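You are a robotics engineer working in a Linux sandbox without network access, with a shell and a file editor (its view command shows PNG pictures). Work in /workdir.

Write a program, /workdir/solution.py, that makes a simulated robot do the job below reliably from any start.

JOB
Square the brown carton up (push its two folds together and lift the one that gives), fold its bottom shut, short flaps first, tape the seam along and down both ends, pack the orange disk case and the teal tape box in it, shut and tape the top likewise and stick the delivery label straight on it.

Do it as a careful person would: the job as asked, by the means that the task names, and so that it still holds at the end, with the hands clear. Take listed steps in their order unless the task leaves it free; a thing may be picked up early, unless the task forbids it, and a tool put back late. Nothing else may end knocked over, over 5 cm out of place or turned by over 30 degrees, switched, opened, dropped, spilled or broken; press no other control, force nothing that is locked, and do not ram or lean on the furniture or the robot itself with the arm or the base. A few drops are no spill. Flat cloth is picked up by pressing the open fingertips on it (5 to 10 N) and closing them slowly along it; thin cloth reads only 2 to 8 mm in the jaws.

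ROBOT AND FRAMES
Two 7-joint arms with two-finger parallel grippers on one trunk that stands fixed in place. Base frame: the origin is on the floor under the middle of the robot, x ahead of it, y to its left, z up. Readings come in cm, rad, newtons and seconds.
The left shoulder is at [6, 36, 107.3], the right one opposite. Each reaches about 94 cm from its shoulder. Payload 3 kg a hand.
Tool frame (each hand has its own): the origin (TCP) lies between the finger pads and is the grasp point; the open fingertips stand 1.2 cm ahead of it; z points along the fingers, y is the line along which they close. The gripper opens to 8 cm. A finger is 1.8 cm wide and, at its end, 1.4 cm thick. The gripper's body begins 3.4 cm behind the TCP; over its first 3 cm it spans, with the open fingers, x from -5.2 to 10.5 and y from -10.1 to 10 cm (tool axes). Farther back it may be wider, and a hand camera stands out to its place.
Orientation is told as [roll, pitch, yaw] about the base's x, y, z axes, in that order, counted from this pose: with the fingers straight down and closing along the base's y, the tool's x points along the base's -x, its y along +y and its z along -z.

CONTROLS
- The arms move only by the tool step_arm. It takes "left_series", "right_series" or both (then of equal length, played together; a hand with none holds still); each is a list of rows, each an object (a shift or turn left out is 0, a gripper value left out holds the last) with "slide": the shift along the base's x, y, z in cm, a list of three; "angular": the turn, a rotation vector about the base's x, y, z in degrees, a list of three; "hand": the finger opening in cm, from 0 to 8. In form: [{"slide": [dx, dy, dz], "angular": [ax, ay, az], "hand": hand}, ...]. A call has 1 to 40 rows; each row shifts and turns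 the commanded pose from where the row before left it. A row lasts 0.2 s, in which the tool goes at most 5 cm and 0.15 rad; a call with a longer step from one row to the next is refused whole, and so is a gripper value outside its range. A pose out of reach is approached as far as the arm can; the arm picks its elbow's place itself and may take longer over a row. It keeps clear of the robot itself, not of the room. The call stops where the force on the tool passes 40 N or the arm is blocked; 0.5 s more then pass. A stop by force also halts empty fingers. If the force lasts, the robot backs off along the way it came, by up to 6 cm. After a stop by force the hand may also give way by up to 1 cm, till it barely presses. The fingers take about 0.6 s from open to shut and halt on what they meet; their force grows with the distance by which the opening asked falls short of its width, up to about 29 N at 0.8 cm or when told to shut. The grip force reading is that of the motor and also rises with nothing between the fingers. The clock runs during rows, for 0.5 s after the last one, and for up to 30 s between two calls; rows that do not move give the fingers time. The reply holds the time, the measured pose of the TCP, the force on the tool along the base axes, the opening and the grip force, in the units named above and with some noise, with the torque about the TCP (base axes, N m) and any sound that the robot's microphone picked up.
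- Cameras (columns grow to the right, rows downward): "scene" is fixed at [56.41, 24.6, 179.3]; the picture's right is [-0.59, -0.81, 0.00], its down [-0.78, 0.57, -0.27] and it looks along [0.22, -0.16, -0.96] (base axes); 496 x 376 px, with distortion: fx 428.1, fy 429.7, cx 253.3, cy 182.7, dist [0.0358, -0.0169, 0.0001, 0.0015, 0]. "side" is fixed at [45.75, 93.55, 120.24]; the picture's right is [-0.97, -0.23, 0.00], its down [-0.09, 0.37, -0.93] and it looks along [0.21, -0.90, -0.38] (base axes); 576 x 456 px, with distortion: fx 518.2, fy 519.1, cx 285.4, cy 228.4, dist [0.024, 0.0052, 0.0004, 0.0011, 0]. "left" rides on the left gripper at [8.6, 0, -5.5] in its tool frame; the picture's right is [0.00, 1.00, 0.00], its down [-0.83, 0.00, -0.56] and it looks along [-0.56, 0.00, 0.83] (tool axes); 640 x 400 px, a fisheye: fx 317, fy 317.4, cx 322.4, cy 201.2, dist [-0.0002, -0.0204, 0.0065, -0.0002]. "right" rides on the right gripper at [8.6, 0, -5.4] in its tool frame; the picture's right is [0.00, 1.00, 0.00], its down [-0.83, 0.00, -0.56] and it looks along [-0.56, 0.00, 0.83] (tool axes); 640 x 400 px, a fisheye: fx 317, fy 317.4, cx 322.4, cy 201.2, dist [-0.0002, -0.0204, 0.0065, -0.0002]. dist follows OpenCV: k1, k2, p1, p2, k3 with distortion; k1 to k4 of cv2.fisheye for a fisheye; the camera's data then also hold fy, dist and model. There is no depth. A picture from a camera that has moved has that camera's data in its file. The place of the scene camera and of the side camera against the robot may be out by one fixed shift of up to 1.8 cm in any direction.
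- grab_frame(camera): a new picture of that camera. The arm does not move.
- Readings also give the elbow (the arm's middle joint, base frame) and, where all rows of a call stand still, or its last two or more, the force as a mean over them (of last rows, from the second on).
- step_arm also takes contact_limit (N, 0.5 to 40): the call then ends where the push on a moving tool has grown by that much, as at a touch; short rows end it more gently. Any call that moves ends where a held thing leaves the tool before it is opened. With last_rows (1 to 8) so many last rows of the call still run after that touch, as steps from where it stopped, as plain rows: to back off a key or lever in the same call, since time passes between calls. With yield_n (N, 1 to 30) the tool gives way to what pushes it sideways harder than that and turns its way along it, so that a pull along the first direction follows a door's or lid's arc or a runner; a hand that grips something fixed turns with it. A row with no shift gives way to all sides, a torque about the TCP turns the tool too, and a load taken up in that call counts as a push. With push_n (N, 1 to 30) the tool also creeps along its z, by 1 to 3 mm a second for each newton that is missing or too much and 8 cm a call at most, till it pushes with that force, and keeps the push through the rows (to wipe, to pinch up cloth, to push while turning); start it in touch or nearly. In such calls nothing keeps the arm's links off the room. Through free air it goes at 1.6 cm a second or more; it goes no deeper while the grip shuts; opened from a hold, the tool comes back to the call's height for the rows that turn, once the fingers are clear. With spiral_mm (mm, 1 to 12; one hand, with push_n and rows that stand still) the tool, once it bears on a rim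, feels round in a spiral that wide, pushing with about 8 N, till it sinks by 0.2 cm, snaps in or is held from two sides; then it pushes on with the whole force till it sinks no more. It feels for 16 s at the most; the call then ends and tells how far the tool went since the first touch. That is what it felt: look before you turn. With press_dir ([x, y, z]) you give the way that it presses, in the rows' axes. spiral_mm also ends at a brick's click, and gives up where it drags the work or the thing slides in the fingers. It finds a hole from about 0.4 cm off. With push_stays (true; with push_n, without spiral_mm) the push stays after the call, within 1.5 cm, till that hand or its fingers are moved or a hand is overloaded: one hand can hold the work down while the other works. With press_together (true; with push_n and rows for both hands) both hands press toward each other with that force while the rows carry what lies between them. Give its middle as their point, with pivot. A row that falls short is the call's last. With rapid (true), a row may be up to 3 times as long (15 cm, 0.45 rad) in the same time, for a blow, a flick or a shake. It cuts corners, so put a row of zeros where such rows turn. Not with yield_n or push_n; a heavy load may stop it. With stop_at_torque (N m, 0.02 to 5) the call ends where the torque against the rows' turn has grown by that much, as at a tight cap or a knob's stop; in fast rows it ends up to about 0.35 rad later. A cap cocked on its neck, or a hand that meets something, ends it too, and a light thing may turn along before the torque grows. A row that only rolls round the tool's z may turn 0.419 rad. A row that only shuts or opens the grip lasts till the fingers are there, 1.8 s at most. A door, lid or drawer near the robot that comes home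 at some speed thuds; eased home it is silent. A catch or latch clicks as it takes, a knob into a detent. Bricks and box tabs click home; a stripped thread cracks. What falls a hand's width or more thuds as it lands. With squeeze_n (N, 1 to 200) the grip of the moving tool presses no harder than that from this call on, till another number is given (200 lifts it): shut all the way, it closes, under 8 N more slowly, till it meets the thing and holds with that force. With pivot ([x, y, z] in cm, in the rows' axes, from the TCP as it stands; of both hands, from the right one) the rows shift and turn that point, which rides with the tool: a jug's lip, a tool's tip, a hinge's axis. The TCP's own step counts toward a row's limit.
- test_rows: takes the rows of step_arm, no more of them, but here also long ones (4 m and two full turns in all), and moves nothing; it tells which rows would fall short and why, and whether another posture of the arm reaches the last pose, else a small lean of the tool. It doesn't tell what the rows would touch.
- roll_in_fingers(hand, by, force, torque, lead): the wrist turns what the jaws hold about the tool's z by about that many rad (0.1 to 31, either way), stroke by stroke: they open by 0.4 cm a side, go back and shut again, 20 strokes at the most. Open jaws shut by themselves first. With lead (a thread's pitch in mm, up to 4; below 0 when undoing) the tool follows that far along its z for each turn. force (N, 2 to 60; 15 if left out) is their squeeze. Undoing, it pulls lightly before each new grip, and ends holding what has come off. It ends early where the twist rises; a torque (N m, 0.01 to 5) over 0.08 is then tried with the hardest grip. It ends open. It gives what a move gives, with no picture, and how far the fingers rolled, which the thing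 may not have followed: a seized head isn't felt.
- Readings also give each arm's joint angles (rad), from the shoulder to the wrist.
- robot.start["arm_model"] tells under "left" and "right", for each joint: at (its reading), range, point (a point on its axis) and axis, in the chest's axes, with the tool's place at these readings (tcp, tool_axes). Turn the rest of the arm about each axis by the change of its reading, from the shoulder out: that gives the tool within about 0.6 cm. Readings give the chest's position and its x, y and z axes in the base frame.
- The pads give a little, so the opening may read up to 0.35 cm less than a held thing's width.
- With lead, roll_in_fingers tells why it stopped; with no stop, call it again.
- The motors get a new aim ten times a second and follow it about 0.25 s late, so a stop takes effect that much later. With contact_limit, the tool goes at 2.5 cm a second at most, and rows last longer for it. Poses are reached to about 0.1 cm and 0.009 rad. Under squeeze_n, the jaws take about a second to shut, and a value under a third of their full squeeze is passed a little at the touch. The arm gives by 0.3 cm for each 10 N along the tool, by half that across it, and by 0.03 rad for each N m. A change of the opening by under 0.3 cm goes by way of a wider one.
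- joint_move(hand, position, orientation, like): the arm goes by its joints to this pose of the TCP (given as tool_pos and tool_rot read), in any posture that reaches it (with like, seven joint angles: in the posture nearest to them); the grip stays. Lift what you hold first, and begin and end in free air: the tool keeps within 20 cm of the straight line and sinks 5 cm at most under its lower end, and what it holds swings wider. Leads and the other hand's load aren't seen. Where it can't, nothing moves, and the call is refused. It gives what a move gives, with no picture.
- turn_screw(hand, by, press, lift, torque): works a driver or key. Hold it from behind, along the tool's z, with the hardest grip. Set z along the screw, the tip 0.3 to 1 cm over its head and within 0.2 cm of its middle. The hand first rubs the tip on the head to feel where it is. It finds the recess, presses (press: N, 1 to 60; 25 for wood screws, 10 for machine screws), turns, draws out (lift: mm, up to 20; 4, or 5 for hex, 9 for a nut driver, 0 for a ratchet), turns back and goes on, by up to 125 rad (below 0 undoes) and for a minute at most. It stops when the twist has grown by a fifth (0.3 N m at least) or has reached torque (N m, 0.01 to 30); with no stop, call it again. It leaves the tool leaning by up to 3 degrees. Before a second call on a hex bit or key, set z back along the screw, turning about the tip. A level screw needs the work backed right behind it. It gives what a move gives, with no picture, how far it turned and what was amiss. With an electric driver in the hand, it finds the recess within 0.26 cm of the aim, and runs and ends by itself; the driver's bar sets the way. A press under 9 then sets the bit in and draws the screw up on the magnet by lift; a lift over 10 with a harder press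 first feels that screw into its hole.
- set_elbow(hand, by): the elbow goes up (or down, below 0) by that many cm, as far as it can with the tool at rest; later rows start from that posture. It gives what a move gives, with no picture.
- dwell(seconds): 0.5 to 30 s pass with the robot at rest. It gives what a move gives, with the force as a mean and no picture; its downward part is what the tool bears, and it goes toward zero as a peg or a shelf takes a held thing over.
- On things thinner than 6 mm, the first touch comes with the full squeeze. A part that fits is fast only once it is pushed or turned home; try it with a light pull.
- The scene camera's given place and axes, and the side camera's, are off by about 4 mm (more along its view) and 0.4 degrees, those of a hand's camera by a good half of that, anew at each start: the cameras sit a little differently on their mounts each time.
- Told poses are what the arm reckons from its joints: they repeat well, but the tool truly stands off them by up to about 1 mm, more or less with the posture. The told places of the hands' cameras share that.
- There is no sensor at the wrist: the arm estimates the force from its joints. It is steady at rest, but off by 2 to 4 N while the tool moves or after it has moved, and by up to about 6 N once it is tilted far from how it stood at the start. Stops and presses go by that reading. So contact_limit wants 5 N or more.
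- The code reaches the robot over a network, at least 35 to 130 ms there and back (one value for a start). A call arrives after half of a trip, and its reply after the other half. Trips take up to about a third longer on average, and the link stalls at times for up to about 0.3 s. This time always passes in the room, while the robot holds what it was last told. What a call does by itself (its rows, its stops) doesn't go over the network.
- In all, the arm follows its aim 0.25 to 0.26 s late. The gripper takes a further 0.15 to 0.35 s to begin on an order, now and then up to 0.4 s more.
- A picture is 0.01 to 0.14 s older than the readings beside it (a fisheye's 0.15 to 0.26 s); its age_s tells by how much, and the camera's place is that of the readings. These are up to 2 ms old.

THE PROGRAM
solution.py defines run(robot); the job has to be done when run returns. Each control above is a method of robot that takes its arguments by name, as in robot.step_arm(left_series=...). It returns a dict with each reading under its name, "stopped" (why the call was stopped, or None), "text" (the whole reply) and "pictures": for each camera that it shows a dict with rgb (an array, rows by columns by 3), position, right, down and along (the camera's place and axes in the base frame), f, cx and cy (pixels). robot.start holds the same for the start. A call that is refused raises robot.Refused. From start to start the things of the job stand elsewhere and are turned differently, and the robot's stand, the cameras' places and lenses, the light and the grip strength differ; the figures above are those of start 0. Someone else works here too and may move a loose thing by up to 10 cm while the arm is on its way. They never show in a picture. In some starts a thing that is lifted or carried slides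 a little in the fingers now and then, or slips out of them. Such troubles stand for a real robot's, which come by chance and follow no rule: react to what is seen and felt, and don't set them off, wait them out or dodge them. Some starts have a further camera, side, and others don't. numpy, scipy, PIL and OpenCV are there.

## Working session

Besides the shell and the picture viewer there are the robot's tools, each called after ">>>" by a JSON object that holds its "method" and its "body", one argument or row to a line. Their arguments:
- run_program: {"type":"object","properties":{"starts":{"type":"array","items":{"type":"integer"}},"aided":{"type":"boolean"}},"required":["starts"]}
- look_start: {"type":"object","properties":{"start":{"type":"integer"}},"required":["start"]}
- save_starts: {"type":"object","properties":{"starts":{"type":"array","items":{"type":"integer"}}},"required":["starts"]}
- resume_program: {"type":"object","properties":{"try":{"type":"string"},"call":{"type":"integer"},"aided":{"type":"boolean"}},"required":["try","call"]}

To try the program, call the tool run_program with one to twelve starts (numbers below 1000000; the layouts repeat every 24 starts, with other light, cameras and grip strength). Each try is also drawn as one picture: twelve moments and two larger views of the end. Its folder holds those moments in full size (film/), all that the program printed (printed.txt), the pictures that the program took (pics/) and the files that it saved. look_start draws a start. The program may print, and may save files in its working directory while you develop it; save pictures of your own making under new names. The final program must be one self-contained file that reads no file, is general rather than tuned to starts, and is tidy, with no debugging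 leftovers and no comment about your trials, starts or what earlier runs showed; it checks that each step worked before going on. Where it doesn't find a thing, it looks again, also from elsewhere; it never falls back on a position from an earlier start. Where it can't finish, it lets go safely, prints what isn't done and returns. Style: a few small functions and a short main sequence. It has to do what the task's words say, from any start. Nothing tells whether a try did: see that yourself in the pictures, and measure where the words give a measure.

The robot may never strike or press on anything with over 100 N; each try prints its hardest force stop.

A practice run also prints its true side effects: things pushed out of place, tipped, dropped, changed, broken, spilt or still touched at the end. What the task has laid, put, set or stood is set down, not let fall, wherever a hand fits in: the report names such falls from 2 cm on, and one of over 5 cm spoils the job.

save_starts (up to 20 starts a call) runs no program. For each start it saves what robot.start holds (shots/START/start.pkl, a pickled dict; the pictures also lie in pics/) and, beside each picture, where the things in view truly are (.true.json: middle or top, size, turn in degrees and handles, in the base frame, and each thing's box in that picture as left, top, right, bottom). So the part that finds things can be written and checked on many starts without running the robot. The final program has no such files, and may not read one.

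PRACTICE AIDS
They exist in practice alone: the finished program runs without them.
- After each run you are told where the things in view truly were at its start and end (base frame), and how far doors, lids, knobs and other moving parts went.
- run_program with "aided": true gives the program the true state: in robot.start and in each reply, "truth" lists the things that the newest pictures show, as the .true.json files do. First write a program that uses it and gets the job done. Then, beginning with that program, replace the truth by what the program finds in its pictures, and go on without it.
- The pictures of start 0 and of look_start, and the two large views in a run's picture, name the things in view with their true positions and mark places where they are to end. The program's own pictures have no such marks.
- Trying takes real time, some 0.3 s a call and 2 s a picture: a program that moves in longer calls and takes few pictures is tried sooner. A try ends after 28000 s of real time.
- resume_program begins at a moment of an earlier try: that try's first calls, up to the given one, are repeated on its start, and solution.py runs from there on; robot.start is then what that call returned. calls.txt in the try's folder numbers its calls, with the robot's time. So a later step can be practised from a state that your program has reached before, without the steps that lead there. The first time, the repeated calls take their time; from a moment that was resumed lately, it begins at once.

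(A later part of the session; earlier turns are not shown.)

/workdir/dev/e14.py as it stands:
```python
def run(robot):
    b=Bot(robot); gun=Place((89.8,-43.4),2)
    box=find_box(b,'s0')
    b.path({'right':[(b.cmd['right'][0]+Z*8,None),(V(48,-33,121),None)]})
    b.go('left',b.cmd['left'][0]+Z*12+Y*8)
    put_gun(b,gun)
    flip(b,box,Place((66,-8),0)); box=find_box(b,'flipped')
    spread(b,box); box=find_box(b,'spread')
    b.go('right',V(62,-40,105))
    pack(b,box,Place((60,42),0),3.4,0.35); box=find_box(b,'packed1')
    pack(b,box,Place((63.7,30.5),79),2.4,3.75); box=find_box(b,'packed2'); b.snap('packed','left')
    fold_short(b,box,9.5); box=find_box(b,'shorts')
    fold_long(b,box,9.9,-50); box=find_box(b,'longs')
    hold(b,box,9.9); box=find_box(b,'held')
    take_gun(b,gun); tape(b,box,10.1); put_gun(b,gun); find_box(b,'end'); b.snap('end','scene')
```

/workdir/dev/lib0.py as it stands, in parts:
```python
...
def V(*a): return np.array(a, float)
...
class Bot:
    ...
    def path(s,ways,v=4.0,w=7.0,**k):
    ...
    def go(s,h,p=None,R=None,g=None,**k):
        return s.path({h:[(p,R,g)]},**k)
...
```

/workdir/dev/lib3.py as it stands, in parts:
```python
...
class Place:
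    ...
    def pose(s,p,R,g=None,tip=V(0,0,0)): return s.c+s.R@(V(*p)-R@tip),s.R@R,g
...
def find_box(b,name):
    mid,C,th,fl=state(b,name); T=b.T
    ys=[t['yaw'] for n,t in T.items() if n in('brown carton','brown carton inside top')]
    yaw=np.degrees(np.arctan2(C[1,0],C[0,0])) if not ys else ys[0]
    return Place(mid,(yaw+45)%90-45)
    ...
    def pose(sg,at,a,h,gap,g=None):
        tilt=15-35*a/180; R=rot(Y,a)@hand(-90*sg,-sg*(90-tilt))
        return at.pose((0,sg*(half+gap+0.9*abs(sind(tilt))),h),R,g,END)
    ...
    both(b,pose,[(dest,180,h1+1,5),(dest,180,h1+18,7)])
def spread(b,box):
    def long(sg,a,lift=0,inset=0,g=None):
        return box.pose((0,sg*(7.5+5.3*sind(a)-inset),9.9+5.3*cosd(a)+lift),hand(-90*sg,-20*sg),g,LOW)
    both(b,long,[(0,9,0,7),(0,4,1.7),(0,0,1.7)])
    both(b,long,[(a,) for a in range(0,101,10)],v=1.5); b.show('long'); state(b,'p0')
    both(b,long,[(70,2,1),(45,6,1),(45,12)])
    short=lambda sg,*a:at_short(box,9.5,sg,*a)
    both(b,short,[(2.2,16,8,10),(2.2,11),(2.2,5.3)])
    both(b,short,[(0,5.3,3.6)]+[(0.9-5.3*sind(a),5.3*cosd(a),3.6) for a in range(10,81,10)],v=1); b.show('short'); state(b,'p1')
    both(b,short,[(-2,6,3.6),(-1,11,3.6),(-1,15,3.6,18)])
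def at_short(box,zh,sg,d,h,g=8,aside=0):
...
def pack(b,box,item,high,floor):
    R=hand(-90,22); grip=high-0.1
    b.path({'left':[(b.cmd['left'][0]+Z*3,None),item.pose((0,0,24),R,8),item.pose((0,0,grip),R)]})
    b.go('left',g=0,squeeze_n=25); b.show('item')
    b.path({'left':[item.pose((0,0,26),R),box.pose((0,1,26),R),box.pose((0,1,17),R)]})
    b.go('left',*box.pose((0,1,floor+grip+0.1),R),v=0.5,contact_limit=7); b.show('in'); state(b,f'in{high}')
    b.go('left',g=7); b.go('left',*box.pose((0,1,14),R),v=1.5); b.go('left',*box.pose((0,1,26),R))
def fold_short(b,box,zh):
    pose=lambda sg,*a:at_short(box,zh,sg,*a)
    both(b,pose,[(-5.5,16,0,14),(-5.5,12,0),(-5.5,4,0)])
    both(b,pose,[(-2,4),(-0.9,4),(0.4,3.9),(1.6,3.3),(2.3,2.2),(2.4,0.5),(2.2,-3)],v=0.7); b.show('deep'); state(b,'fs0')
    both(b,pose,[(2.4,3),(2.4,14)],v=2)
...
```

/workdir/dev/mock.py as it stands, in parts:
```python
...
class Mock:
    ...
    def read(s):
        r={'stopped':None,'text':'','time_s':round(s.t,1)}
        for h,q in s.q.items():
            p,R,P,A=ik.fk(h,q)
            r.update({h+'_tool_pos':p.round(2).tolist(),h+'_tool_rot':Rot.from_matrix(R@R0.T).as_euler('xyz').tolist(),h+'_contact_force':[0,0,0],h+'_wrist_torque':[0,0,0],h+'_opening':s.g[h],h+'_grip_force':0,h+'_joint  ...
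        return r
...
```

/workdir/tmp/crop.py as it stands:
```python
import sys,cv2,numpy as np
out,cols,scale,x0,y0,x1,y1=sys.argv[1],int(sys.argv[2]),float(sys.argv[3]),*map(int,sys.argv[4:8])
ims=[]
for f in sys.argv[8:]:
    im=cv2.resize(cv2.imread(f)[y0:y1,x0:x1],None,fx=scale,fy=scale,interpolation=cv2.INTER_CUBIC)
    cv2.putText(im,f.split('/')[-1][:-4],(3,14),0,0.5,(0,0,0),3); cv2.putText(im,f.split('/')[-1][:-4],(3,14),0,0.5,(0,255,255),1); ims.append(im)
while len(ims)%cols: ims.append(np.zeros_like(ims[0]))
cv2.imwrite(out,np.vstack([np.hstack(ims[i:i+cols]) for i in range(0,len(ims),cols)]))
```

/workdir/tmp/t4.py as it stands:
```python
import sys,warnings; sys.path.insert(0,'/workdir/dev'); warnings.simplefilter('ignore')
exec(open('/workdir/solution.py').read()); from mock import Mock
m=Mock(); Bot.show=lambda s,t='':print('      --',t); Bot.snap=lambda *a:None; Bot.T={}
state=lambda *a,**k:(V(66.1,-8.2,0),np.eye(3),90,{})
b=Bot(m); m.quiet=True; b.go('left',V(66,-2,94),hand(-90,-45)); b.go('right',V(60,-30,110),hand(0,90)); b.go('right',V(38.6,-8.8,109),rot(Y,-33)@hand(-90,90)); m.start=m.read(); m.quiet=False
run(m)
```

>>> {"method": "resume_program", "body": {
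  "try": "runs/019_start14",
  "call": 131,
  "aided": true
}}

```text
start 14: the program crashed; ended at 346 s after 47 calls; force stops 1, the hardest at 40 N; side effects: none; picture: runs/020_start14/film.png
truly, at the start (base frame, cm): brown carton middle [70.3, -3.3, 75.2], turned -100.0 degrees; orange disk case middle [57.4, 18.0, 76.7], turned -9.0 degrees; brown carton inside top [66.2, -2.5, 82.8], turned -100.0 degrees; teal tape box middle [70.2, 26.7, 76.2], turned 119.0 degrees; delivery label middle [89.5, 17.5, 82.5], turned -90.0 degrees; brown carton back bottom flap middle [59.2, -16.5, 76.1], turned to 0.0 degrees (shut 90.0, open 0.0); brown carton right bottom flap middle [59.0, -19.5, 75.4], turned to -0.0 degrees (shut 90.0, open 0.0); brown carton back wall middle [67.7, -18.0, 76.1], turned to 178.0 degrees (shut 90.0, open 0.0); brown carton right wall middle [67.1, -21.0, 75.4], turned to 2.0 degrees (shut 90.0, open 0.0); brown carton front bottom flap middle [61.8, -1.8, 75.2], turned to 0.0 degrees (shut 90.0, open 0.0); brown carton left bottom flap middle [62.7, 1.1, 75.8], turned to 0.0 degrees (shut 90.0, open 0.0); label feeder middle [92.1, 17.5, 78.7], turned -90.0 degrees; brown carton left wall middle [70.9, -0.3, 75.8], turned to 2.0 degrees (shut 90.0, open 0.0); brown carton back top flap middle [76.2, -19.6, 76.1], turned to 0.0 degrees (shut 90.0, open 0.0); brown carton right top flap middle [75.2, -22.5, 75.4], turned to -0.0 degrees (shut 90.0, open 0.0); brown carton left top flap middle [79.0, -1.8, 75.8], turned to 0.0 degrees (shut 90.0, open 0.0)
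truly, at the end (base frame, cm): brown carton middle [54.0, -14.9, 80.0], turned 177.0 degrees; orange disk case middle [54.1, -6.3, 77.1], turned -2.0 degrees; brown carton inside top [54.4, -7.2, 75.8], turned 177.0 degrees; teal tape box middle [54.2, -6.6, 80.0], turned -2.0 degrees; delivery label middle [89.5, 17.5, 82.5], turned -90.0 degrees; brown carton right top flap middle [46.9, -6.7, 85.9], turned to 67.0 degrees (shut 90.0, open 0.0); brown carton front top flap middle [53.9, -17.8, 87.3], turned to -49.0 degrees (shut 90.0, open 0.0); brown carton back top flap middle [54.2, 3.6, 87.0], turned to -55.1 degrees (shut 90.0, open 0.0); brown carton left top flap middle [67.7, -7.7, 86.8], turned to -51.2 degrees (shut 90.0, open 0.0); brown carton back wall middle [54.1, 0.5, 80.0], turned to 92.6 degrees (shut 90.0, open 0.0); brown carton right wall middle [43.4, -6.7, 80.0], turned to 87.4 degrees (shut 90.0, open 0.0); brown carton front bottom flap middle [54.2, -11.1, 75.2], turned to 90.2 degrees (shut 90.0, open 0.0); brown carton back bottom flap middle [53.9, -3.3, 75.2], turned to 90.2 degrees (shut 90.0, open 0.0); brown carton right bottom flap middle [47.2, -6.7, 75.7], turned to 92.6 degrees (shut 90.0, open 0.0); brown carton left wall middle [64.7, -7.7, 80.0], turned to 87.4 degrees (shut 90.0, open 0.0); brown carton left bottom flap middle [60.9, -7.7, 75.6], turned to 89.9 degrees (shut 90.0, open 0.0)
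truly, parts that move: brown carton back bottom flap turns from 90 (shut) to 0 (open) degrees: 0 at the start, 0 to 90.5 on the way, 90.2 at the end; brown carton right bottom flap turns from 90 (shut) to 0 (open) degrees: -0 at the start, -0 to 95.6 on the way, 92.6 at the end; brown carton back wall turns from 90 (shut) to 0 (open) degrees: 178 at the start, 92.6 to 178 on the way, 92.6 at the end; brown carton right wall turns from 90 (shut) to 0 (open) degrees: 2 at the start, 2 to 87.4 on the way, 87.4 at the end; brown carton front bottom flap turns from 90 (shut) to 0 (open) degrees: 0 at the start, 0 to 90.4 on the way, 90.2 at the end; brown carton left bottom flap turns from 90 (shut) to 0 (open) degrees: 0 at the start, 0 to 92 on the way, 89.9 at the end; brown carton left wall turns from 90 (shut) to 0 (open) degrees: 2 at the start, 2 to 87.4 on the way, 87.4 at the end; brown carton back top flap turns from 90 (shut) to 0 (open) degrees: 0 at the start, -108.7 to 2 on the way, -55.1 at the end
91 -6.76 77.77] F[-0.7 -0.7 0.1] o5.49 | r p[62.0 -40.02 105.07] F[-1.3 -0.8 -2.6] o3.57
in3.4 mid 66.04 -7.78 80.00 | u -1.00 0.01 0.00 | w 0.00 -0.00 1.00 | th 87.4 fb=90 ft=-49 rb=93 rt=-45 Kb=90 Kt=-55 lb=90 lt=-38
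packed1 mid 66.04 -7.78 80.00 | u -1.00 0.01 0.00 | w 0.00 -0.00 1.00 | th 87.4 fb=90 ft=-49 rb=93 rt=-45 Kb=90 Kt=-55 lb=90 lt=-38
   > stopped in row 19 (left hand): the force on the tool passed its limit at 40 N (the readings are from after the stop); the commanded pose is now the measured one
  stopped: stopped in row 19 (left hand): the force on the tool passed its limit at 40 N (the readings are from after the stop); the commanded pose is now the me
item t 320.6 | l p[63.45 30.7 76.51] F[-0.4 -1.4 -1.4] o5.49 | r p[62.0 -40.02 105.06] F[-3.1 -0.6 -0.1] o3.57
in t 330.8 | l p[66.07 -6.79 81.21] F[0.5 -0.9 -1.1] o5.49 | r p[61.99 -40.02 105.05] F[-0.9 -1.0 -0.7] o3.57
in2.4 mid 66.04 -7.78 80.00 | u -1.00 0.01 0.00 | w 0.00 -0.00 1.00 | th 87.4 fb=90 ft=-49 rb=93 rt=-45 Kb=90 Kt=-55 lb=90 lt=-38
packed2 mid 66.04 -7.78 80.00 | u -1.00 0.01 0.00 | w 0.00 -0.00 1.00 | th 87.4 fb=90 ft=-49 rb=93 rt=-45 Kb=90 Kt=-55 lb=90 lt=-38
deep t 343.9 | l p[53.01 -7.57 83.13] F[0.3 -1.1 8.7] o8.01 | r p[78.84 -8.15 84.06] F[0.7 -0.8 1.3] o7.94
fs0 mid 54.92 -7.29 79.99 | u -1.00 0.05 -0.01 | w -0.01 0.00 1.00 | th 87.4 fb=90 ft=-49 rb=93 rt=129 Kb=90 Kt=-65 lb=90 lt=-101
  short left [ 0.02  0.   10.03] 0.0 [0.059, 0.567, 0.693, 1.969, -0.325, 0.609, -0.667]
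Traceback (most recent call last):
  File "solution.py", line 230, in run
    fold_short(b,box,9.5); box=find_box(b,'shorts')
    ~~~~~~~~~~^^^^^^^^^^^
  File "solution.py", line 178, in fold_short
    both(b,pose,[(2.4,3),(2.4,14)],v=2)
    ~~~~^^^^^^^^^^^^^^^^^^^^^^^^^^^^^^^
  File "solution.py", line 138, in both
    def both(b,pose,steps,**k): return b.path({h:[pose(sg,*st) for st in steps] for h,sg in HANDS},**k)
                                       ~~~~~~^^^^^^^^^^^^^^^^^^^^^^^^^^^^^^^^^^^^^^^^^^^^^^^^^^^^^^^^^^
  File "solution.py", line 59, in path
    print('  short',h,np.round(p-q,2),round(e,2),s.last[h+'_joint angles']); raise RuntimeError('short')
                                                                             ^^^^^^^^^^^^^^^^^^^^^^^^^^^
RuntimeError: short
```

```bash
cd /workdir && R=runs/020_start14; head -22 $R/printed.txt | cut -c1-200; python3 tmp/crop.py tmp/a.png 4 1.5 140 130 400 340 $R/{f1,flipped,p0,p1,spread,in3.4,packed2,fs0}_side.png; cat $R/calls.txt | sed -n '130,180p' | tr '\n' ';'
```

```text
s0 mid 66.07 -8.11 87.40 | u 1.00 0.04 -0.00 | w -0.00 0.00 -1.00 | th 87.4 fb=90 ft=1 rb=96 Kb=90 lb=92
gun down t 244.2 | l p[65.98 5.65 104.86] F[-0.9 -0.2 0.1] o7.94 | r p[70.81 -40.49 78.04] F[0.8 1.0 -0.1] o2.2
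hug t 255.0 | l p[65.72 1.24 85.89] F[-0.6 6.1 0.0] o6.96 | r p[66.6 -17.3 86.9] F[0.2 -4.4 -1.3] o7.0
turned t 263.8 | l p[66.03 1.36 81.44] F[-1.1 7.0 4.7] o6.96 | r p[66.2 -17.28 82.29] F[-0.7 -7.3 0.1] o7.0
f1 mid 66.15 -7.94 80.05 | u -1.00 -0.00 -0.00 | w -0.00 0.01 1.00 | th 87.4 fb=90 rb=96 Kb=90 Kt=1 lb=92
flipped mid 66.13 -7.93 79.99 | u -1.00 -0.00 0.00 | w 0.00 -0.00 1.00 | th 87.4 fb=90 rb=95 Kb=90 Kt=1 lb=92
long t 278.7 | l p[65.97 4.27 84.87] F[-2.0 -3.0 5.2] o6.96 | r p[66.15 -20.27 85.71] F[-2.8 -0.3 5.3] o7.0
p0 mid 66.11 -7.65 80.00 | u -1.00 -0.00 -0.00 | w -0.00 0.00 1.00 | th 87.4 fb=90 ft=-98 rb=93 Kb=90 Kt=-109 lb=90
short t 286.6 | l p[48.64 -7.61 85.93] F[0.4 -1.9 4.7] o3.67 | r p[83.23 -8.18 87.49] F[-2.4 1.0 4.8] o3.57
p1 mid 65.96 -7.80 80.00 | u -1.00 0.01 -0.00 | w -0.00 -0.00 1.00 | th 87.4 fb=90 ft=-49 rb=93 rt=-91 Kb=90 Kt=-55 lb=90 lt=-79
spread mid 66.07 -7.77 80.00 | u -1.00 0.01 -0.00 | w -0.00 0.00 1.00 | th 87.4 fb=90 ft=-49 rb=93 rt=-45 Kb=90 Kt=-55 lb=90 lt=-38
item t 297.5 | l p[59.78 42.06 77.36] F[-0.7 -2.0 0.2] o5.49 | r p[61.95 -40.04 105.1] F[1.9 -1.3 -1.8] o3.57
in t 308.7 | l p[65.91 -6.76 77.77] F[-0.7 -0.7 0.1] o5.49 | r p[62.0 -40.02 105.07] F[-1.3 -0.8 -2.6] o3.57
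in3.4 mid 66.04 -7.78 80.00 | u -1.00 0.01 0.00 | w 0.00 -0.00 1.00 | th 87.4 fb=90 ft=-49 rb=93 rt=-45 Kb=90 Kt=-55 lb=90 lt=-38
packed1 mid 66.04 -7.78 80.00 | u -1.00 0.01 0.00 | w 0.00 -0.00 1.00 | th 87.4 fb=90 ft=-49 rb=93 rt=-45 Kb=90 Kt=-55 lb=90 lt=-38
   > stopped in row 19 (left hand): the force on the tool passed its limit at 40 N (the readings are from after the stop); the commanded pose is now the measured one
  stopped: stopped in row 19 (left hand): the force on the tool passed its limit at 40 N (the readings are from after the stop); the commanded pose is now the me
item t 320.6 | l p[63.45 30.7 76.51] F[-0.4 -1.4 -1.4] o5.49 | r p[62.0 -40.02 105.06] F[-3.1 -0.6 -0.1] o3.57
in t 330.8 | l p[66.07 -6.79 81.21] F[0.5 -0.9 -1.1] o5.49 | r p[61.99 -40.02 105.05] F[-0.9 -1.0 -0.7] o3.57
in2.4 mid 66.04 -7.78 80.00 | u -1.00 0.01 0.00 | w 0.00 -0.00 1.00 | th 87.4 fb=90 ft=-49 rb=93 rt=-45 Kb=90 Kt=-55 lb=90 lt=-38
packed2 mid 66.04 -7.78 80.00 | u -1.00 0.01 0.00 | w 0.00 -0.00 1.00 | th 87.4 fb=90 ft=-49 rb=93 rt=-45 Kb=90 Kt=-55 lb=90 lt=-38
deep t 343.9 | l p[53.01 -7.57 83.13] F[0.3 -1.1 8.7] o8.01 | r p[78.84 -8.15 84.06] F[0.7 -0.8 1.3] o7.94
130 231.1 s step_arm;131 231.2 s grab_frame;132 231.4 s grab_frame;133 234.6 s step_arm;134 236.1 s step_arm;135 242.5 s step_arm;136 244.2 s step_arm;137 246.4 s step_arm;138 248.2 s step_arm;139 253.5 s step_arm;140 255.0 s step_arm;141 263.8 s step_arm;142 263.9 s grab_frame;143 266.0 s step_arm;144 268.1 s step_arm;145 268.2 s grab_frame;146 275.6 s step_arm;147 278.7 s step_arm;148 278.8 s grab_frame;149 281.5 s step_arm;150 284.1 s step_arm;151 286.6 s step_arm;152 286.7 s grab_frame;153 289.2 s step_arm;154 289.4 s grab_frame;155 291.3 s step_arm;156 295.1 s step_arm;157 297.5 s step_arm;158 302.6 s step_arm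;159 308.7 s step_arm;160 308.8 s grab_frame;161 310.1 s step_arm;162 312.1 s step_arm;163 313.4 s step_arm;164 313.6 s grab_frame;165 318.7 s step_arm;166 320.6 s step_arm;167 325.8 s step_arm;168 330.8 s step_arm;169 331.0 s grab_frame;170 332.3 s step_arm;171 334.1 s step_arm;172 335.6 s step_arm;173 335.8 s grab_frame;174 336.0 s grab_frame;175 339.4 s step_arm;176 343.9 s step_arm;177 344.0 s grab_frame;178 345.7 s step_arm;
```

View /workdir/tmp/a.png

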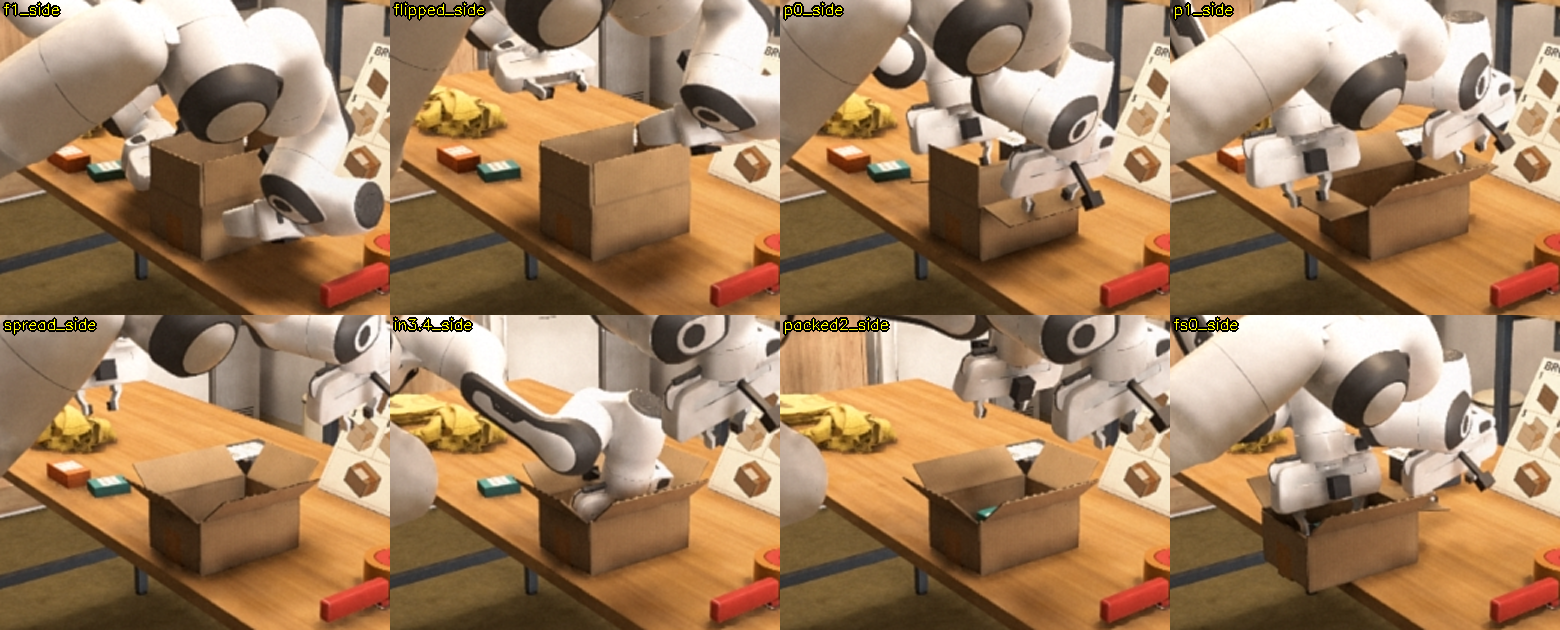

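```bash
cd /workdir && python3 - <<'EOF'
s=open('dev/lib3.py').read()
s=s.replace("for a in range(10,81,10)],v=1)","for a in range(12,53,10)],v=1)")
s=s.replace("[(-2,6,3.6),(-1,11,3.6),(-1,15,3.6,18)]","[(-0.5,6,3.6),(0,11,3.6),(0,15,3.6,18)]")
s=s.replace("[(-5.5,16,0,14),(-5.5,12,0),(-5.5,4,0)]","[(-6.3,16,0,14),(-6.3,12,0),(-6.3,4,0)]")
s=s.replace("[(-2,4),(-0.9,4)","[(-2.3,4),(-0.9,4)")
s=s.replace("item.pose((0,0,24),R,8),item.pose((0,0,grip),R)]})","item.pose((0,0,24),R,8),item.pose((0,0,grip+3),R)]})\n    b.go('left',*item.pose((0,0,grip),R),v=1)")
open('dev/lib3.py','w').write(s)
s=open('dev/e14.py').read()
i=s.index("    box=find_box(b,'s0')"); j=s.index("    spread(b,box)")
s=s[:i]+"    box=find_box(b,'s0')\n"+s[j:]
s=s.replace("(63.7,30.5),79","(63.7,30.5),-101")
open('dev/e14.py','w').write(s)
EOF
cat dev/lib0.py dev/lib3.py dev/e14.py > solution.py; python3 tmp/t4.py | grep '!!'
```

```text
!! 19 rows 21 gap 19.1 | l margin 0.33 j7 err 0.6 low 78.9
```

>>> {"method": "resume_program", "body": {
  "try": "runs/020_start14",
  "call": 145,
  "aided": true
}}

```text
start 14: the program crashed; ended at 314 s after 22 calls; force stops 0; side effects: none; picture: runs/021_start14/film.png
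truly, at the start (base frame, cm): brown carton middle [70.3, -3.3, 75.2], turned -100.0 degrees; orange disk case middle [57.4, 18.0, 76.7], turned -9.0 degrees; brown carton inside top [66.2, -2.5, 82.8], turned -100.0 degrees; teal tape box middle [70.2, 26.7, 76.2], turned 119.0 degrees; delivery label middle [89.5, 17.5, 82.5], turned -90.0 degrees; brown carton back bottom flap middle [59.2, -16.5, 76.1], turned to 0.0 degrees (shut 90.0, open 0.0); brown carton right bottom flap middle [59.0, -19.5, 75.4], turned to -0.0 degrees (shut 90.0, open 0.0); brown carton back wall middle [67.7, -18.0, 76.1], turned to 178.0 degrees (shut 90.0, open 0.0); brown carton right wall middle [67.1, -21.0, 75.4], turned to 2.0 degrees (shut 90.0, open 0.0); brown carton front bottom flap middle [61.8, -1.8, 75.2], turned to 0.0 degrees (shut 90.0, open 0.0); brown carton left bottom flap middle [62.7, 1.1, 75.8], turned to 0.0 degrees (shut 90.0, open 0.0); label feeder middle [92.1, 17.5, 78.7], turned -90.0 degrees; brown carton left wall middle [70.9, -0.3, 75.8], turned to 2.0 degrees (shut 90.0, open 0.0); brown carton back top flap middle [76.2, -19.6, 76.1], turned to 0.0 degrees (shut 90.0, open 0.0); brown carton right top flap middle [75.2, -22.5, 75.4], turned to -0.0 degrees (shut 90.0, open 0.0); brown carton left top flap middle [79.0, -1.8, 75.8], turned to 0.0 degrees (shut 90.0, open 0.0)
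truly, at the end (base frame, cm): brown carton middle [66.8, -15.6, 80.0], turned -180.0 degrees; orange disk case middle [66.3, -6.9, 77.1], turned 0.0 degrees; brown carton inside top [66.8, -7.9, 75.8], turned -180.0 degrees; teal tape box middle [63.7, 30.5, 76.2], turned 79.0 degrees; delivery label middle [89.5, 17.5, 82.5], turned -90.0 degrees; brown carton back top flap middle [66.1, 2.7, 87.2], turned to -50.9 degrees (shut 90.0, open 0.0); brown carton left top flap middle [78.4, -7.9, 88.0], turned to -20.2 degrees (shut 90.0, open 0.0); brown carton right top flap middle [54.2, -8.0, 87.9], turned to -23.7 degrees (shut 90.0, open 0.0); brown carton front top flap middle [66.8, -18.5, 87.3], turned to -49.9 degrees (shut 90.0, open 0.0); brown carton back wall middle [66.1, -0.3, 80.0], turned to 92.6 degrees (shut 90.0, open 0.0); brown carton right wall middle [55.7, -7.9, 80.0], turned to 87.4 degrees (shut 90.0, open 0.0); brown carton left wall middle [77.1, -7.9, 80.0], turned to 87.4 degrees (shut 90.0, open 0.0); brown carton back bottom flap middle [66.1, -4.1, 75.2], turned to 90.3 degrees (shut 90.0, open 0.0); brown carton right bottom flap middle [59.6, -7.8, 75.8], turned to 93.3 degrees (shut 90.0, open 0.0); brown carton left bottom flap middle [73.3, -8.1, 75.6], turned to 90.5 degrees (shut 90.0, open 0.0); red tape gun middle [75.5, -38.6, 77.9], turned 2.0 degrees
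truly, parts that move: brown carton back bottom flap turns from 90 (shut) to 0 (open) degrees: 0 at the start, 0 to 90.5 on the way, 90.3 at the end; brown carton right bottom flap turns from 90 (shut) to 0 (open) degrees: -0 at the start, -0 to 95.6 on the way, 93.3 at the end; brown carton back wall turns from 90 (shut) to 0 (open) degrees: 178 at the start, 92.6 to 178 on the way, 92.6 at the end; brown carton right wall turns from 90 (shut) to 0 (open) degrees: 2 at the start, 2 to 87.4 on the way, 87.4 at the end; brown carton front bottom flap turns from 90 (shut) to 0 (open) degrees: 0 at the start, 0 to 90.3 on the way, 90.2 at the end; brown carton left bottom flap turns from 90 (shut) to 0 (open) degrees: 0 at the start, 0 to 92 on the way, 90.5 at the end; brown carton left wall turns from 90 (shut) to 0 (open) degrees: 2 at the start, 2 to 87.4 on the way, 87.4 at the end; brown carton back top flap turns from 90 (shut) to 0 (open) degrees: 0 at the start, -100.1 to 2 on the way, -50.9 at the end
s0 mid 66.13 -7.93 79.99 | u -1.00 -0.00 0.00 | w 0.00 -0.00 1.00 | th 87.4 fb=90 rb=95 Kb=90 Kt=1 lb=92
long t 278.3 | l p[66.2 4.47 85.53] F[-1.6 -0.4 5.3] o6.96 | r p[66.15 -20.41 85.69] F[-1.1 -3.6 4.3] o7.0
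p0 mid 66.08 -7.87 79.99 | u -1.00 -0.00 -0.00 | w -0.00 -0.00 1.00 | th 87.4 fb=90 ft=-98 rb=93 Kb=90 Kt=-100 lb=90
short t 284.9 | l p[49.87 -7.66 89.03] F[3.0 -1.0 3.5] o3.67 | r p[82.08 -8.17 89.81] F[-5.3 -0.2 3.0] o3.6
p1 mid 66.40 -7.93 80.00 | u -1.00 0.00 0.00 | w 0.00 0.00 1.00 | th 87.4 fb=90 ft=-50 rb=93 rt=-53 Kb=90 Kt=-51 lb=90 lt=-47
spread mid 66.43 -7.94 80.00 | u -1.00 -0.00 -0.00 | w -0.00 0.00 1.00 | th 87.4 fb=90 ft=-50 rb=93 rt=-24 Kb=90 Kt=-51 lb=90 lt=-20
item t 296.6 | l p[60.04 42.03 78.08] F[0.3 -1.7 0.6] o5.49 | r p[61.99 -40.02 105.06] F[0.4 -0.6 -0.5] o3.57
in t 308.1 | l p[66.37 -6.82 78.51] F[-0.2 -0.9 -0.7] o5.49 | r p[61.99 -40.05 105.05] F[-1.5 0.0 -2.5] o3.57
in3.4 mid 66.43 -7.94 80.00 | u -1.00 -0.00 -0.00 | w -0.00 0.00 1.00 | th 87.4 fb=90 ft=-50 rb=93 rt=-24 Kb=90 Kt=-51 lb=90 lt=-20
packed1 mid 66.43 -7.94 80.00 | u -1.00 -0.00 -0.00 | w -0.00 0.00 1.00 | th 87.4 fb=90 ft=-50 rb=93 rt=-24 Kb=90 Kt=-51 lb=90 lt=-20
  short left [ -2.61  37.35 -21.43] 1.76 [0.614, 1.173, 0.457, 0.356, -0.712, 1.901, -0.867]
Traceback (most recent call last):
  File "solution.py", line 226, in run
    pack(b,box,Place((63.7,30.5),-101),2.4,3.75); box=find_box(b,'packed2'); b.snap('packed','left')
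    ~~~~^^^^^^^^^^^^^^^^^^^^^^^^^^^^^^^^^^^^^^^^
  File "solution.py", line 169, in pack
    b.path({'left':[(b.cmd['left'][0]+Z*3,None),item.pose((0,0,24),R,8),item.pose((0,0,grip+3),R)]})
    ~~~~~~^^^^^^^^^^^^^^^^^^^^^^^^^^^^^^^^^^^^^^^^^^^^^^^^^^^^^^^^^^^^^^^^^^^^^^^^^^^^^^^^^^^^^^^^^^
  File "solution.py", line 59, in path
    print('  short',h,np.round(p-q,2),round(e,2),s.last[h+'_joint angles']); raise RuntimeError('short')
                                                                             ^^^^^^^^^^^^^^^^^^^^^^^^^^^
RuntimeError: short
```

```bash
cd /workdir && tail -4 runs/021_start14/calls.txt; python3 - <<'EOF'
s=open('dev/lib3.py').read()
s=s.replace("b.path({'left':[(b.cmd['left'][0]+Z*3,None),item.pose((0,0,24),R,8),","b.path({'left':[item.pose((0,0,21),R,8),")
s=s.replace("[item.pose((0,0,26),R),box.pose((0,1,26),R),","[item.pose((0,0,21),R),box.pose((0,1,21),R),").replace("b.go('left',*box.pose((0,1,26),R))","b.go('left',*box.pose((0,1,20),R))")
open('dev/lib3.py','w').write(s)
s=open('dev/e14.py').read()
i=s.index("    spread(b,box)"); j=s.index("    pack(b,box,Place((63.7")
s=s[:i]+"    b.go('left',V(64,15,98))\n"+s[j:]
s=s.replace("(63.7,30.5),-101","(63.7,30.5),79")
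open('dev/e14.py','w').write(s)
EOF
cat dev/lib0.py dev/lib3.py dev/e14.py > solution.py; python3 tmp/t4.py | grep '!!'; cat dev/ik.py
```

```text
164 311.6 s step_arm
165 312.8 s step_arm
166 313.0 s grab_frame
167 314.4 s step_arm
!! 13 rows 32 gap 1.7 | l margin 0.71 j4 err 0.0 low 92.5 | r margin 0.29 j4 err 0.0 low 88.1
import numpy as np, pickle
from scipy.spatial.transform import Rotation as Rot
S=pickle.load(open('/workdir/shots/14/start.pkl','rb'))
CH=np.array([0,0,107.3])
def rod(a,t):
    K=np.array([[0,-a[2],a[1]],[a[2],0,-a[0]],[-a[1],a[0],0]]); return np.eye(3)+np.sin(t)*K+(1-np.cos(t))*K@K
def fk(h,q):
    m=S['arm_model'][h]; R=np.eye(3); t=np.zeros(3); P=[];A=[]
    for a,p,q0,qi in zip(m['axis'],m['point'],m['at'],q):
        a=np.array(a)/np.linalg.norm(a); p=np.array(p)
        P.append(R@p+t+CH); A.append(R@a)
        Q=rod(a,qi-q0); t=t+R@(p-Q@p); R=R@Q
    return R@np.array(m['tcp'])+t+CH, R@np.array(m['tool_axes']).T, np.array(P), np.array(A)
def lim(h): return np.array(S['arm_model'][h]['range'])
def ik(h,q,p,R,it=30,avoid=0.25):
    q=np.array(q,float); lo,hi=lim(h).T
    for _ in range(it):
        pp,RR,P,A=fk(h,q)
        e=np.r_[(p-pp)/30,Rot.from_matrix(R@RR.T).as_rotvec()]
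        J=np.vstack([np.cross(A,pp-P).T/30,A.T])
        Ji=J.T@np.linalg.inv(J@J.T+1e-4*np.eye(6))
        g=np.clip(lo+0.5-q,0,None)-np.clip(q-hi+0.5,0,None)
        dq=Ji@e+(np.eye(7)-Ji@J)@g*avoid
        dq*=min(1,0.2/(np.abs(dq).max()+1e-9))
        q=np.clip(q+dq,lo,hi)
        if np.abs(e).max()<2e-4 and _>2: break
    pp,RR,P,A=fk(h,q)
    return q,np.linalg.norm(p-pp),Rot.from_matrix(R@RR.T).magnitude(),P
def follow(h,q,way,verbose=True,tag=None):
    q=np.array(q,float); lo,hi=lim(h).T; worst=9
    for k,(p,R) in enumerate(way):
        p0,R0,_,_=fk(h,q); rv=Rot.from_matrix(R@R0.T).as_rotvec()
        n=int(max(1,np.linalg.norm(p-p0)/4,np.linalg.norm(rv)/0.12)); wm=9; we=0
        for i in range(1,n+1):
            q,ep,er,P=ik(h,q,p0+(p-p0)*i/n,Rot.from_rotvec(rv*i/n).as_matrix()@R0)
            wm=min(wm,np.minimum(q-lo,hi-q).min()); we=max(we,ep+er*10)
        worst=min(worst,wm if we<0.3 else -we)
        if verbose: print(tag[k] if tag else k,'q',np.round(q,2),'margin %.2f err %.2f'%(wm,we),'elbow',np.round(P[3]),'wrist',np.round(P[4]))
    return q,worst
Q0={h:np.array(S['arm_model'][h]['at']) for h in ('left','right')}
```

>>> {"method": "resume_program", "body": {
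  "try": "runs/021_start14",
  "call": 164,
  "aided": true
}}

```text
start 14: the program ran to its end; ended at 435 s after 51 calls; force stops 6, the hardest at 50 N; side effects: delivery back top is still touched; picture: runs/022_start14/film.png
truly, at the start (base frame, cm): brown carton middle [70.3, -3.3, 75.2], turned -100.0 degrees; orange disk case middle [57.4, 18.0, 76.7], turned -9.0 degrees; brown carton inside top [66.2, -2.5, 82.8], turned -100.0 degrees; teal tape box middle [70.2, 26.7, 76.2], turned 119.0 degrees; delivery label middle [89.5, 17.5, 82.5], turned -90.0 degrees; brown carton back bottom flap middle [59.2, -16.5, 76.1], turned to 0.0 degrees (shut 90.0, open 0.0); brown carton right bottom flap middle [59.0, -19.5, 75.4], turned to -0.0 degrees (shut 90.0, open 0.0); brown carton back wall middle [67.7, -18.0, 76.1], turned to 178.0 degrees (shut 90.0, open 0.0); brown carton right wall middle [67.1, -21.0, 75.4], turned to 2.0 degrees (shut 90.0, open 0.0); brown carton front bottom flap middle [61.8, -1.8, 75.2], turned to 0.0 degrees (shut 90.0, open 0.0); brown carton left bottom flap middle [62.7, 1.1, 75.8], turned to 0.0 degrees (shut 90.0, open 0.0); label feeder middle [92.1, 17.5, 78.7], turned -90.0 degrees; brown carton left wall middle [70.9, -0.3, 75.8], turned to 2.0 degrees (shut 90.0, open 0.0); brown carton back top flap middle [76.2, -19.6, 76.1], turned to 0.0 degrees (shut 90.0, open 0.0); brown carton right top flap middle [75.2, -22.5, 75.4], turned to -0.0 degrees (shut 90.0, open 0.0); brown carton left top flap middle [79.0, -1.8, 75.8], turned to 0.0 degrees (shut 90.0, open 0.0)
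truly, at the end (base frame, cm): brown carton middle [51.3, -11.1, 80.0], turned 119.0 degrees; orange disk case middle [59.2, -6.9, 77.0], turned -64.0 degrees; brown carton inside top [58.0, -7.5, 75.8], turned 119.0 degrees; teal tape box middle [59.6, -7.0, 79.9], turned -63.0 degrees; delivery label middle [89.5, 17.5, 82.5], turned -90.0 degrees; brown carton back top flap middle [65.1, -4.4, 88.6], turned to 0.0 degrees (shut 90.0, open 0.0); brown carton back wall middle [65.1, -4.4, 80.0], turned to 87.6 degrees (shut 90.0, open 0.0); brown carton right top flap middle [54.7, -1.7, 85.3], turned to 76.1 degrees (shut 90.0, open 0.0); brown carton left top flap middle [61.6, -13.7, 85.0], turned to 81.1 degrees (shut 90.0, open 0.0); brown carton back bottom flap middle [61.7, -6.2, 75.2], turned to 90.0 degrees (shut 90.0, open 0.0); brown carton right wall middle [53.1, 1.7, 80.0], turned to 92.4 degrees (shut 90.0, open 0.0); brown carton left wall middle [63.3, -17.1, 80.0], turned to 92.4 degrees (shut 90.0, open 0.0); brown carton right bottom flap middle [54.7, -1.8, 75.7], turned to 92.4 degrees (shut 90.0, open 0.0); brown carton front top flap middle [50.2, -11.7, 88.4], turned to -18.9 degrees (shut 90.0, open 0.0); brown carton left bottom flap middle [61.6, -13.7, 75.5], turned to 89.7 degrees (shut 90.0, open 0.0); brown carton front bottom flap middle [54.6, -9.3, 75.2], turned to 90.0 degrees (shut 90.0, open 0.0)
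truly, parts that move: brown carton back bottom flap turns from 90 (shut) to 0 (open) degrees: 0 at the start, 0 to 90.4 on the way, 90 at the end; brown carton right bottom flap turns from 90 (shut) to 0 (open) degrees: -0 at the start, -0 to 95.1 on the way, 92.4 at the end; brown carton back wall turns from 90 (shut) to 0 (open) degrees: 178 at the start, 87.5 to 178 on the way, 87.6 at the end; brown carton right wall turns from 90 (shut) to 0 (open) degrees: 2 at the start, 2 to 92.5 on the way, 92.4 at the end; brown carton front bottom flap turns from 90 (shut) to 0 (open) degrees: 0 at the start, 0 to 90.3 on the way, 90 at the end; brown carton left bottom flap turns from 90 (shut) to 0 (open) degrees: 0 at the start, 0 to 91.9 on the way, 89.7 at the end; brown carton left wall turns from 90 (shut) to 0 (open) degrees: 2 at the start, 2 to 92.5 on the way, 92.4 at the end; brown carton back top flap turns from 90 (shut) to 0 (open) degrees: 0 at the start, -100.1 to 22 on the way, 0 at the end
imit at 42 N (the readings are from after the stop); the commanded pose is now the measured one
  stopped: stopped in row 3 (left hand): the force on the tool passed its limit at 42 N (the readings are from after the stop); the commanded pose is now the mea
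held t 368.8 | l p[59.03 -8.94 89.35] F[-2.1 -0.3 6.6] o3.99 | r p[66.02 -34.85 101.46] F[-0.3 -0.5 0.2] o5.98
held mid 66.70 -8.38 80.00 | u -1.00 -0.00 -0.00 | w -0.00 -0.00 1.00 | th 89.2 fb=90 ft=-5 rb=92 rt=76 Kb=90 Kt=-9 lb=90 lt=81
grip t 375.1 | l p[59.04 -8.85 89.35] F[-0.7 -1.7 2.9] o3.99 | r p[70.61 -40.54 77.99] F[-0.2 0.1 1.1] o2.2
   > heard: rip
wall t 386.6 | l p[58.96 -8.91 89.36] F[-3.0 -1.8 3.8] o3.99 | r p[81.41 -8.59 99.1] F[5.4 -1.1 -5.2] o2.2
top t 392.0 | l p[59.0 -8.88 89.36] F[-2.6 -1.3 3.5] o3.99 | r p[74.54 -8.54 104.87] F[0.0 -1.7 -3.9] o2.2
   > stopped in row 22 (left hand): the force on the tool passed its limit at 50 N (the readings are from after the stop); the commanded pose is now the measured one
  stopped: stopped in row 22 (left hand): the force on the tool passed its limit at 50 N (the readings are from after the stop); the commanded pose is now the me
   > stopped in row 6 (left hand): the force on the tool passed its limit at 42 N (the readings are from after the stop); the commanded pose is now the measured one
  stopped: stopped in row 6 (left hand): the force on the tool passed its limit at 42 N (the readings are from after the stop); the commanded pose is now the mea
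side t 399.2 | l p[67.19 -1.87 90.42] F[-1.2 1.3 5.1] o8.01 | r p[74.59 -8.65 104.84] F[-1.0 -0.5 -2.9] o2.2
   > heard: snap
corner t 410.5 | l p[67.1 -1.95 90.78] F[-3.9 0.3 12.7] o8.01 | r p[40.07 -8.62 98.26] F[2.3 -0.4 2.6] o2.27
down t 414.2 | l p[67.1 -1.96 90.78] F[-3.0 0.5 12.2] o8.01 | r p[41.29 -8.61 94.05] F[-6.1 -1.0 10.6] o2.24
cut t 417.4 | l p[67.08 -1.97 90.77] F[-3.6 1.1 11.6] o8.01 | r p[45.31 -8.55 97.24] F[-4.7 -0.4 11.6] o2.27
   > stopped in row 3 (left hand): the force on the tool passed its limit at 46 N (the readings are from after the stop); the commanded pose is now the measured one
  stopped: stopped in row 3 (left hand): the force on the tool passed its limit at 46 N (the readings are from after the stop); the commanded pose is now the mea
gun down t 431.3 | l p[67.05 -2.22 90.77] F[0.0 -0.6 5.8] o8.01 | r p[70.65 -40.72 77.99] F[-1.9 -0.6 3.3] o2.2
end mid 58.19 -7.74 79.99 | u -0.48 0.88 0.00 | w 0.00 0.00 1.00 | th 92.4 fb=90 ft=-19 rb=92 rt=76 Kb=90 lb=90 lt=81
```

```bash
cd /workdir && R=runs/022_start14; grep -v '  stopped:' $R/printed.txt | head -22 | cut -c1-170; python3 tmp/crop.py tmp/a.png 3 2 140 130 400 340 $R/{packed2,fs0,shorts,fl0,longs,held}_side.png; cat $R/calls.txt | sed -n '163,200p' | tr '\n' ';'
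```

```text
s0 mid 66.43 -7.94 80.00 | u -1.00 -0.00 -0.00 | w -0.00 0.00 1.00 | th 87.4 fb=90 ft=-50 rb=93 rt=-24 Kb=90 Kt=-51 lb=90 lt=-20
item t 320.6 | l p[63.7 30.47 77.27] F[-0.4 -1.6 -1.0] o5.49 | r p[61.97 -40.01 105.07] F[-2.3 -0.2 0.1] o3.57
in t 330.0 | l p[66.46 -6.91 81.2] F[-1.1 -0.2 0.5] o5.49 | r p[61.98 -40.02 105.08] F[-0.7 -0.3 -0.6] o3.57
in2.4 mid 66.43 -7.94 80.00 | u -1.00 -0.00 -0.00 | w -0.00 0.00 1.00 | th 87.4 fb=90 ft=-50 rb=93 rt=-24 Kb=90 Kt=-51 lb=90 lt=-20
packed2 mid 66.43 -7.94 80.00 | u -1.00 -0.00 -0.00 | w -0.00 0.00 1.00 | th 87.4 fb=90 ft=-50 rb=93 rt=-24 Kb=90 Kt=-51 lb=90 lt=-20
deep t 343.2 | l p[53.57 -7.61 82.95] F[1.1 -0.2 4.1] o8.01 | r p[78.96 -8.16 83.91] F[-4.6 -0.9 3.5] o8.01
fs0 mid 66.18 -7.96 79.99 | u -1.00 0.01 -0.00 | w -0.00 -0.00 1.00 | th 87.4 fb=90 ft=-52 rb=93 rt=146 Kb=90 Kt=-51 lb=90 lt=155
shorts mid 66.05 -7.95 80.00 | u -1.00 -0.00 -0.00 | w -0.00 0.00 1.00 | th 87.4 fb=90 ft=-50 rb=93 rt=76 Kb=90 Kt=-51 lb=90 lt=81
   > stopped in row 15 (right hand): the force on the tool passed its limit at 47 N (the readings are from after the stop); the commanded pose is now the measured one
long t 352.4 | l p[66.82 0.45 90.01] F[0.1 1.6 0.8] o7.0 | r p[66.44 -16.07 90.88] F[-3.5 -5.2 -0.1] o7.0
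fl0 mid 66.53 -8.30 80.00 | u -1.00 -0.01 -0.00 | w -0.00 -0.00 1.00 | th 89.2 fb=90 ft=15 rb=93 rt=77 Kb=90 Kt=9 lb=90 lt=82
   > stopped in row 3 (right hand): the force on the tool passed its limit at 44 N (the readings are from after the stop); the commanded pose is now the measured one
longs mid 66.72 -8.36 80.00 | u -1.00 -0.01 0.00 | w 0.00 -0.00 1.00 | th 89.2 fb=90 ft=-2 rb=92 rt=76 Kb=90 Kt=-9 lt=81
   > stopped in row 3 (left hand): the force on the tool passed its limit at 42 N (the readings are from after the stop); the commanded pose is now the measured one
held t 368.8 | l p[59.03 -8.94 89.35] F[-2.1 -0.3 6.6] o3.99 | r p[66.02 -34.85 101.46] F[-0.3 -0.5 0.2] o5.98
held mid 66.70 -8.38 80.00 | u -1.00 -0.00 -0.00 | w -0.00 -0.00 1.00 | th 89.2 fb=90 ft=-5 rb=92 rt=76 Kb=90 Kt=-9 lb=90 lt=81
grip t 375.1 | l p[59.04 -8.85 89.35] F[-0.7 -1.7 2.9] o3.99 | r p[70.61 -40.54 77.99] F[-0.2 0.1 1.1] o2.2
   > heard: rip
wall t 386.6 | l p[58.96 -8.91 89.36] F[-3.0 -1.8 3.8] o3.99 | r p[81.41 -8.59 99.1] F[5.4 -1.1 -5.2] o2.2
top t 392.0 | l p[59.0 -8.88 89.36] F[-2.6 -1.3 3.5] o3.99 | r p[74.54 -8.54 104.87] F[0.0 -1.7 -3.9] o2.2
   > stopped in row 22 (left hand): the force on the tool passed its limit at 50 N (the readings are from after the stop); the commanded pose is now the measured one
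   > stopped in row 6 (left hand): the force on the tool passed its limit at 42 N (the readings are from after the stop); the commanded pose is now the measured one
163 309.5 s step_arm;164 311.6 s step_arm;165 311.7 s grab_frame;166 313.6 s step_arm;167 317.4 s step_arm;168 318.7 s step_arm;169 320.6 s step_arm;170 325.0 s step_arm;171 330.0 s step_arm;172 330.2 s grab_frame;173 331.5 s step_arm;174 333.3 s step_arm;175 334.6 s step_arm;176 334.8 s grab_frame;177 334.9 s grab_frame;178 338.8 s step_arm;179 343.2 s step_arm;180 343.4 s grab_frame;181 346.1 s step_arm;182 346.2 s grab_frame;183 348.9 s step_arm;184 352.4 s step_arm;185 352.6 s grab_frame;186 353.7 s step_arm;187 355.2 s step_arm;188 355.3 s grab_frame;189 359.4 s step_arm;190 360.9 s step_arm;191 362.6 s step_arm;192 364.6 s step_arm;193 367.7 s step_arm;194 368.8 s step_arm;195 369.0 s grab_frame;196 373.6 s step_arm;197 375.1 s step_arm;198 378.0 s step_arm;199 384.6 s step_arm;200 386.6 s step_arm;
```

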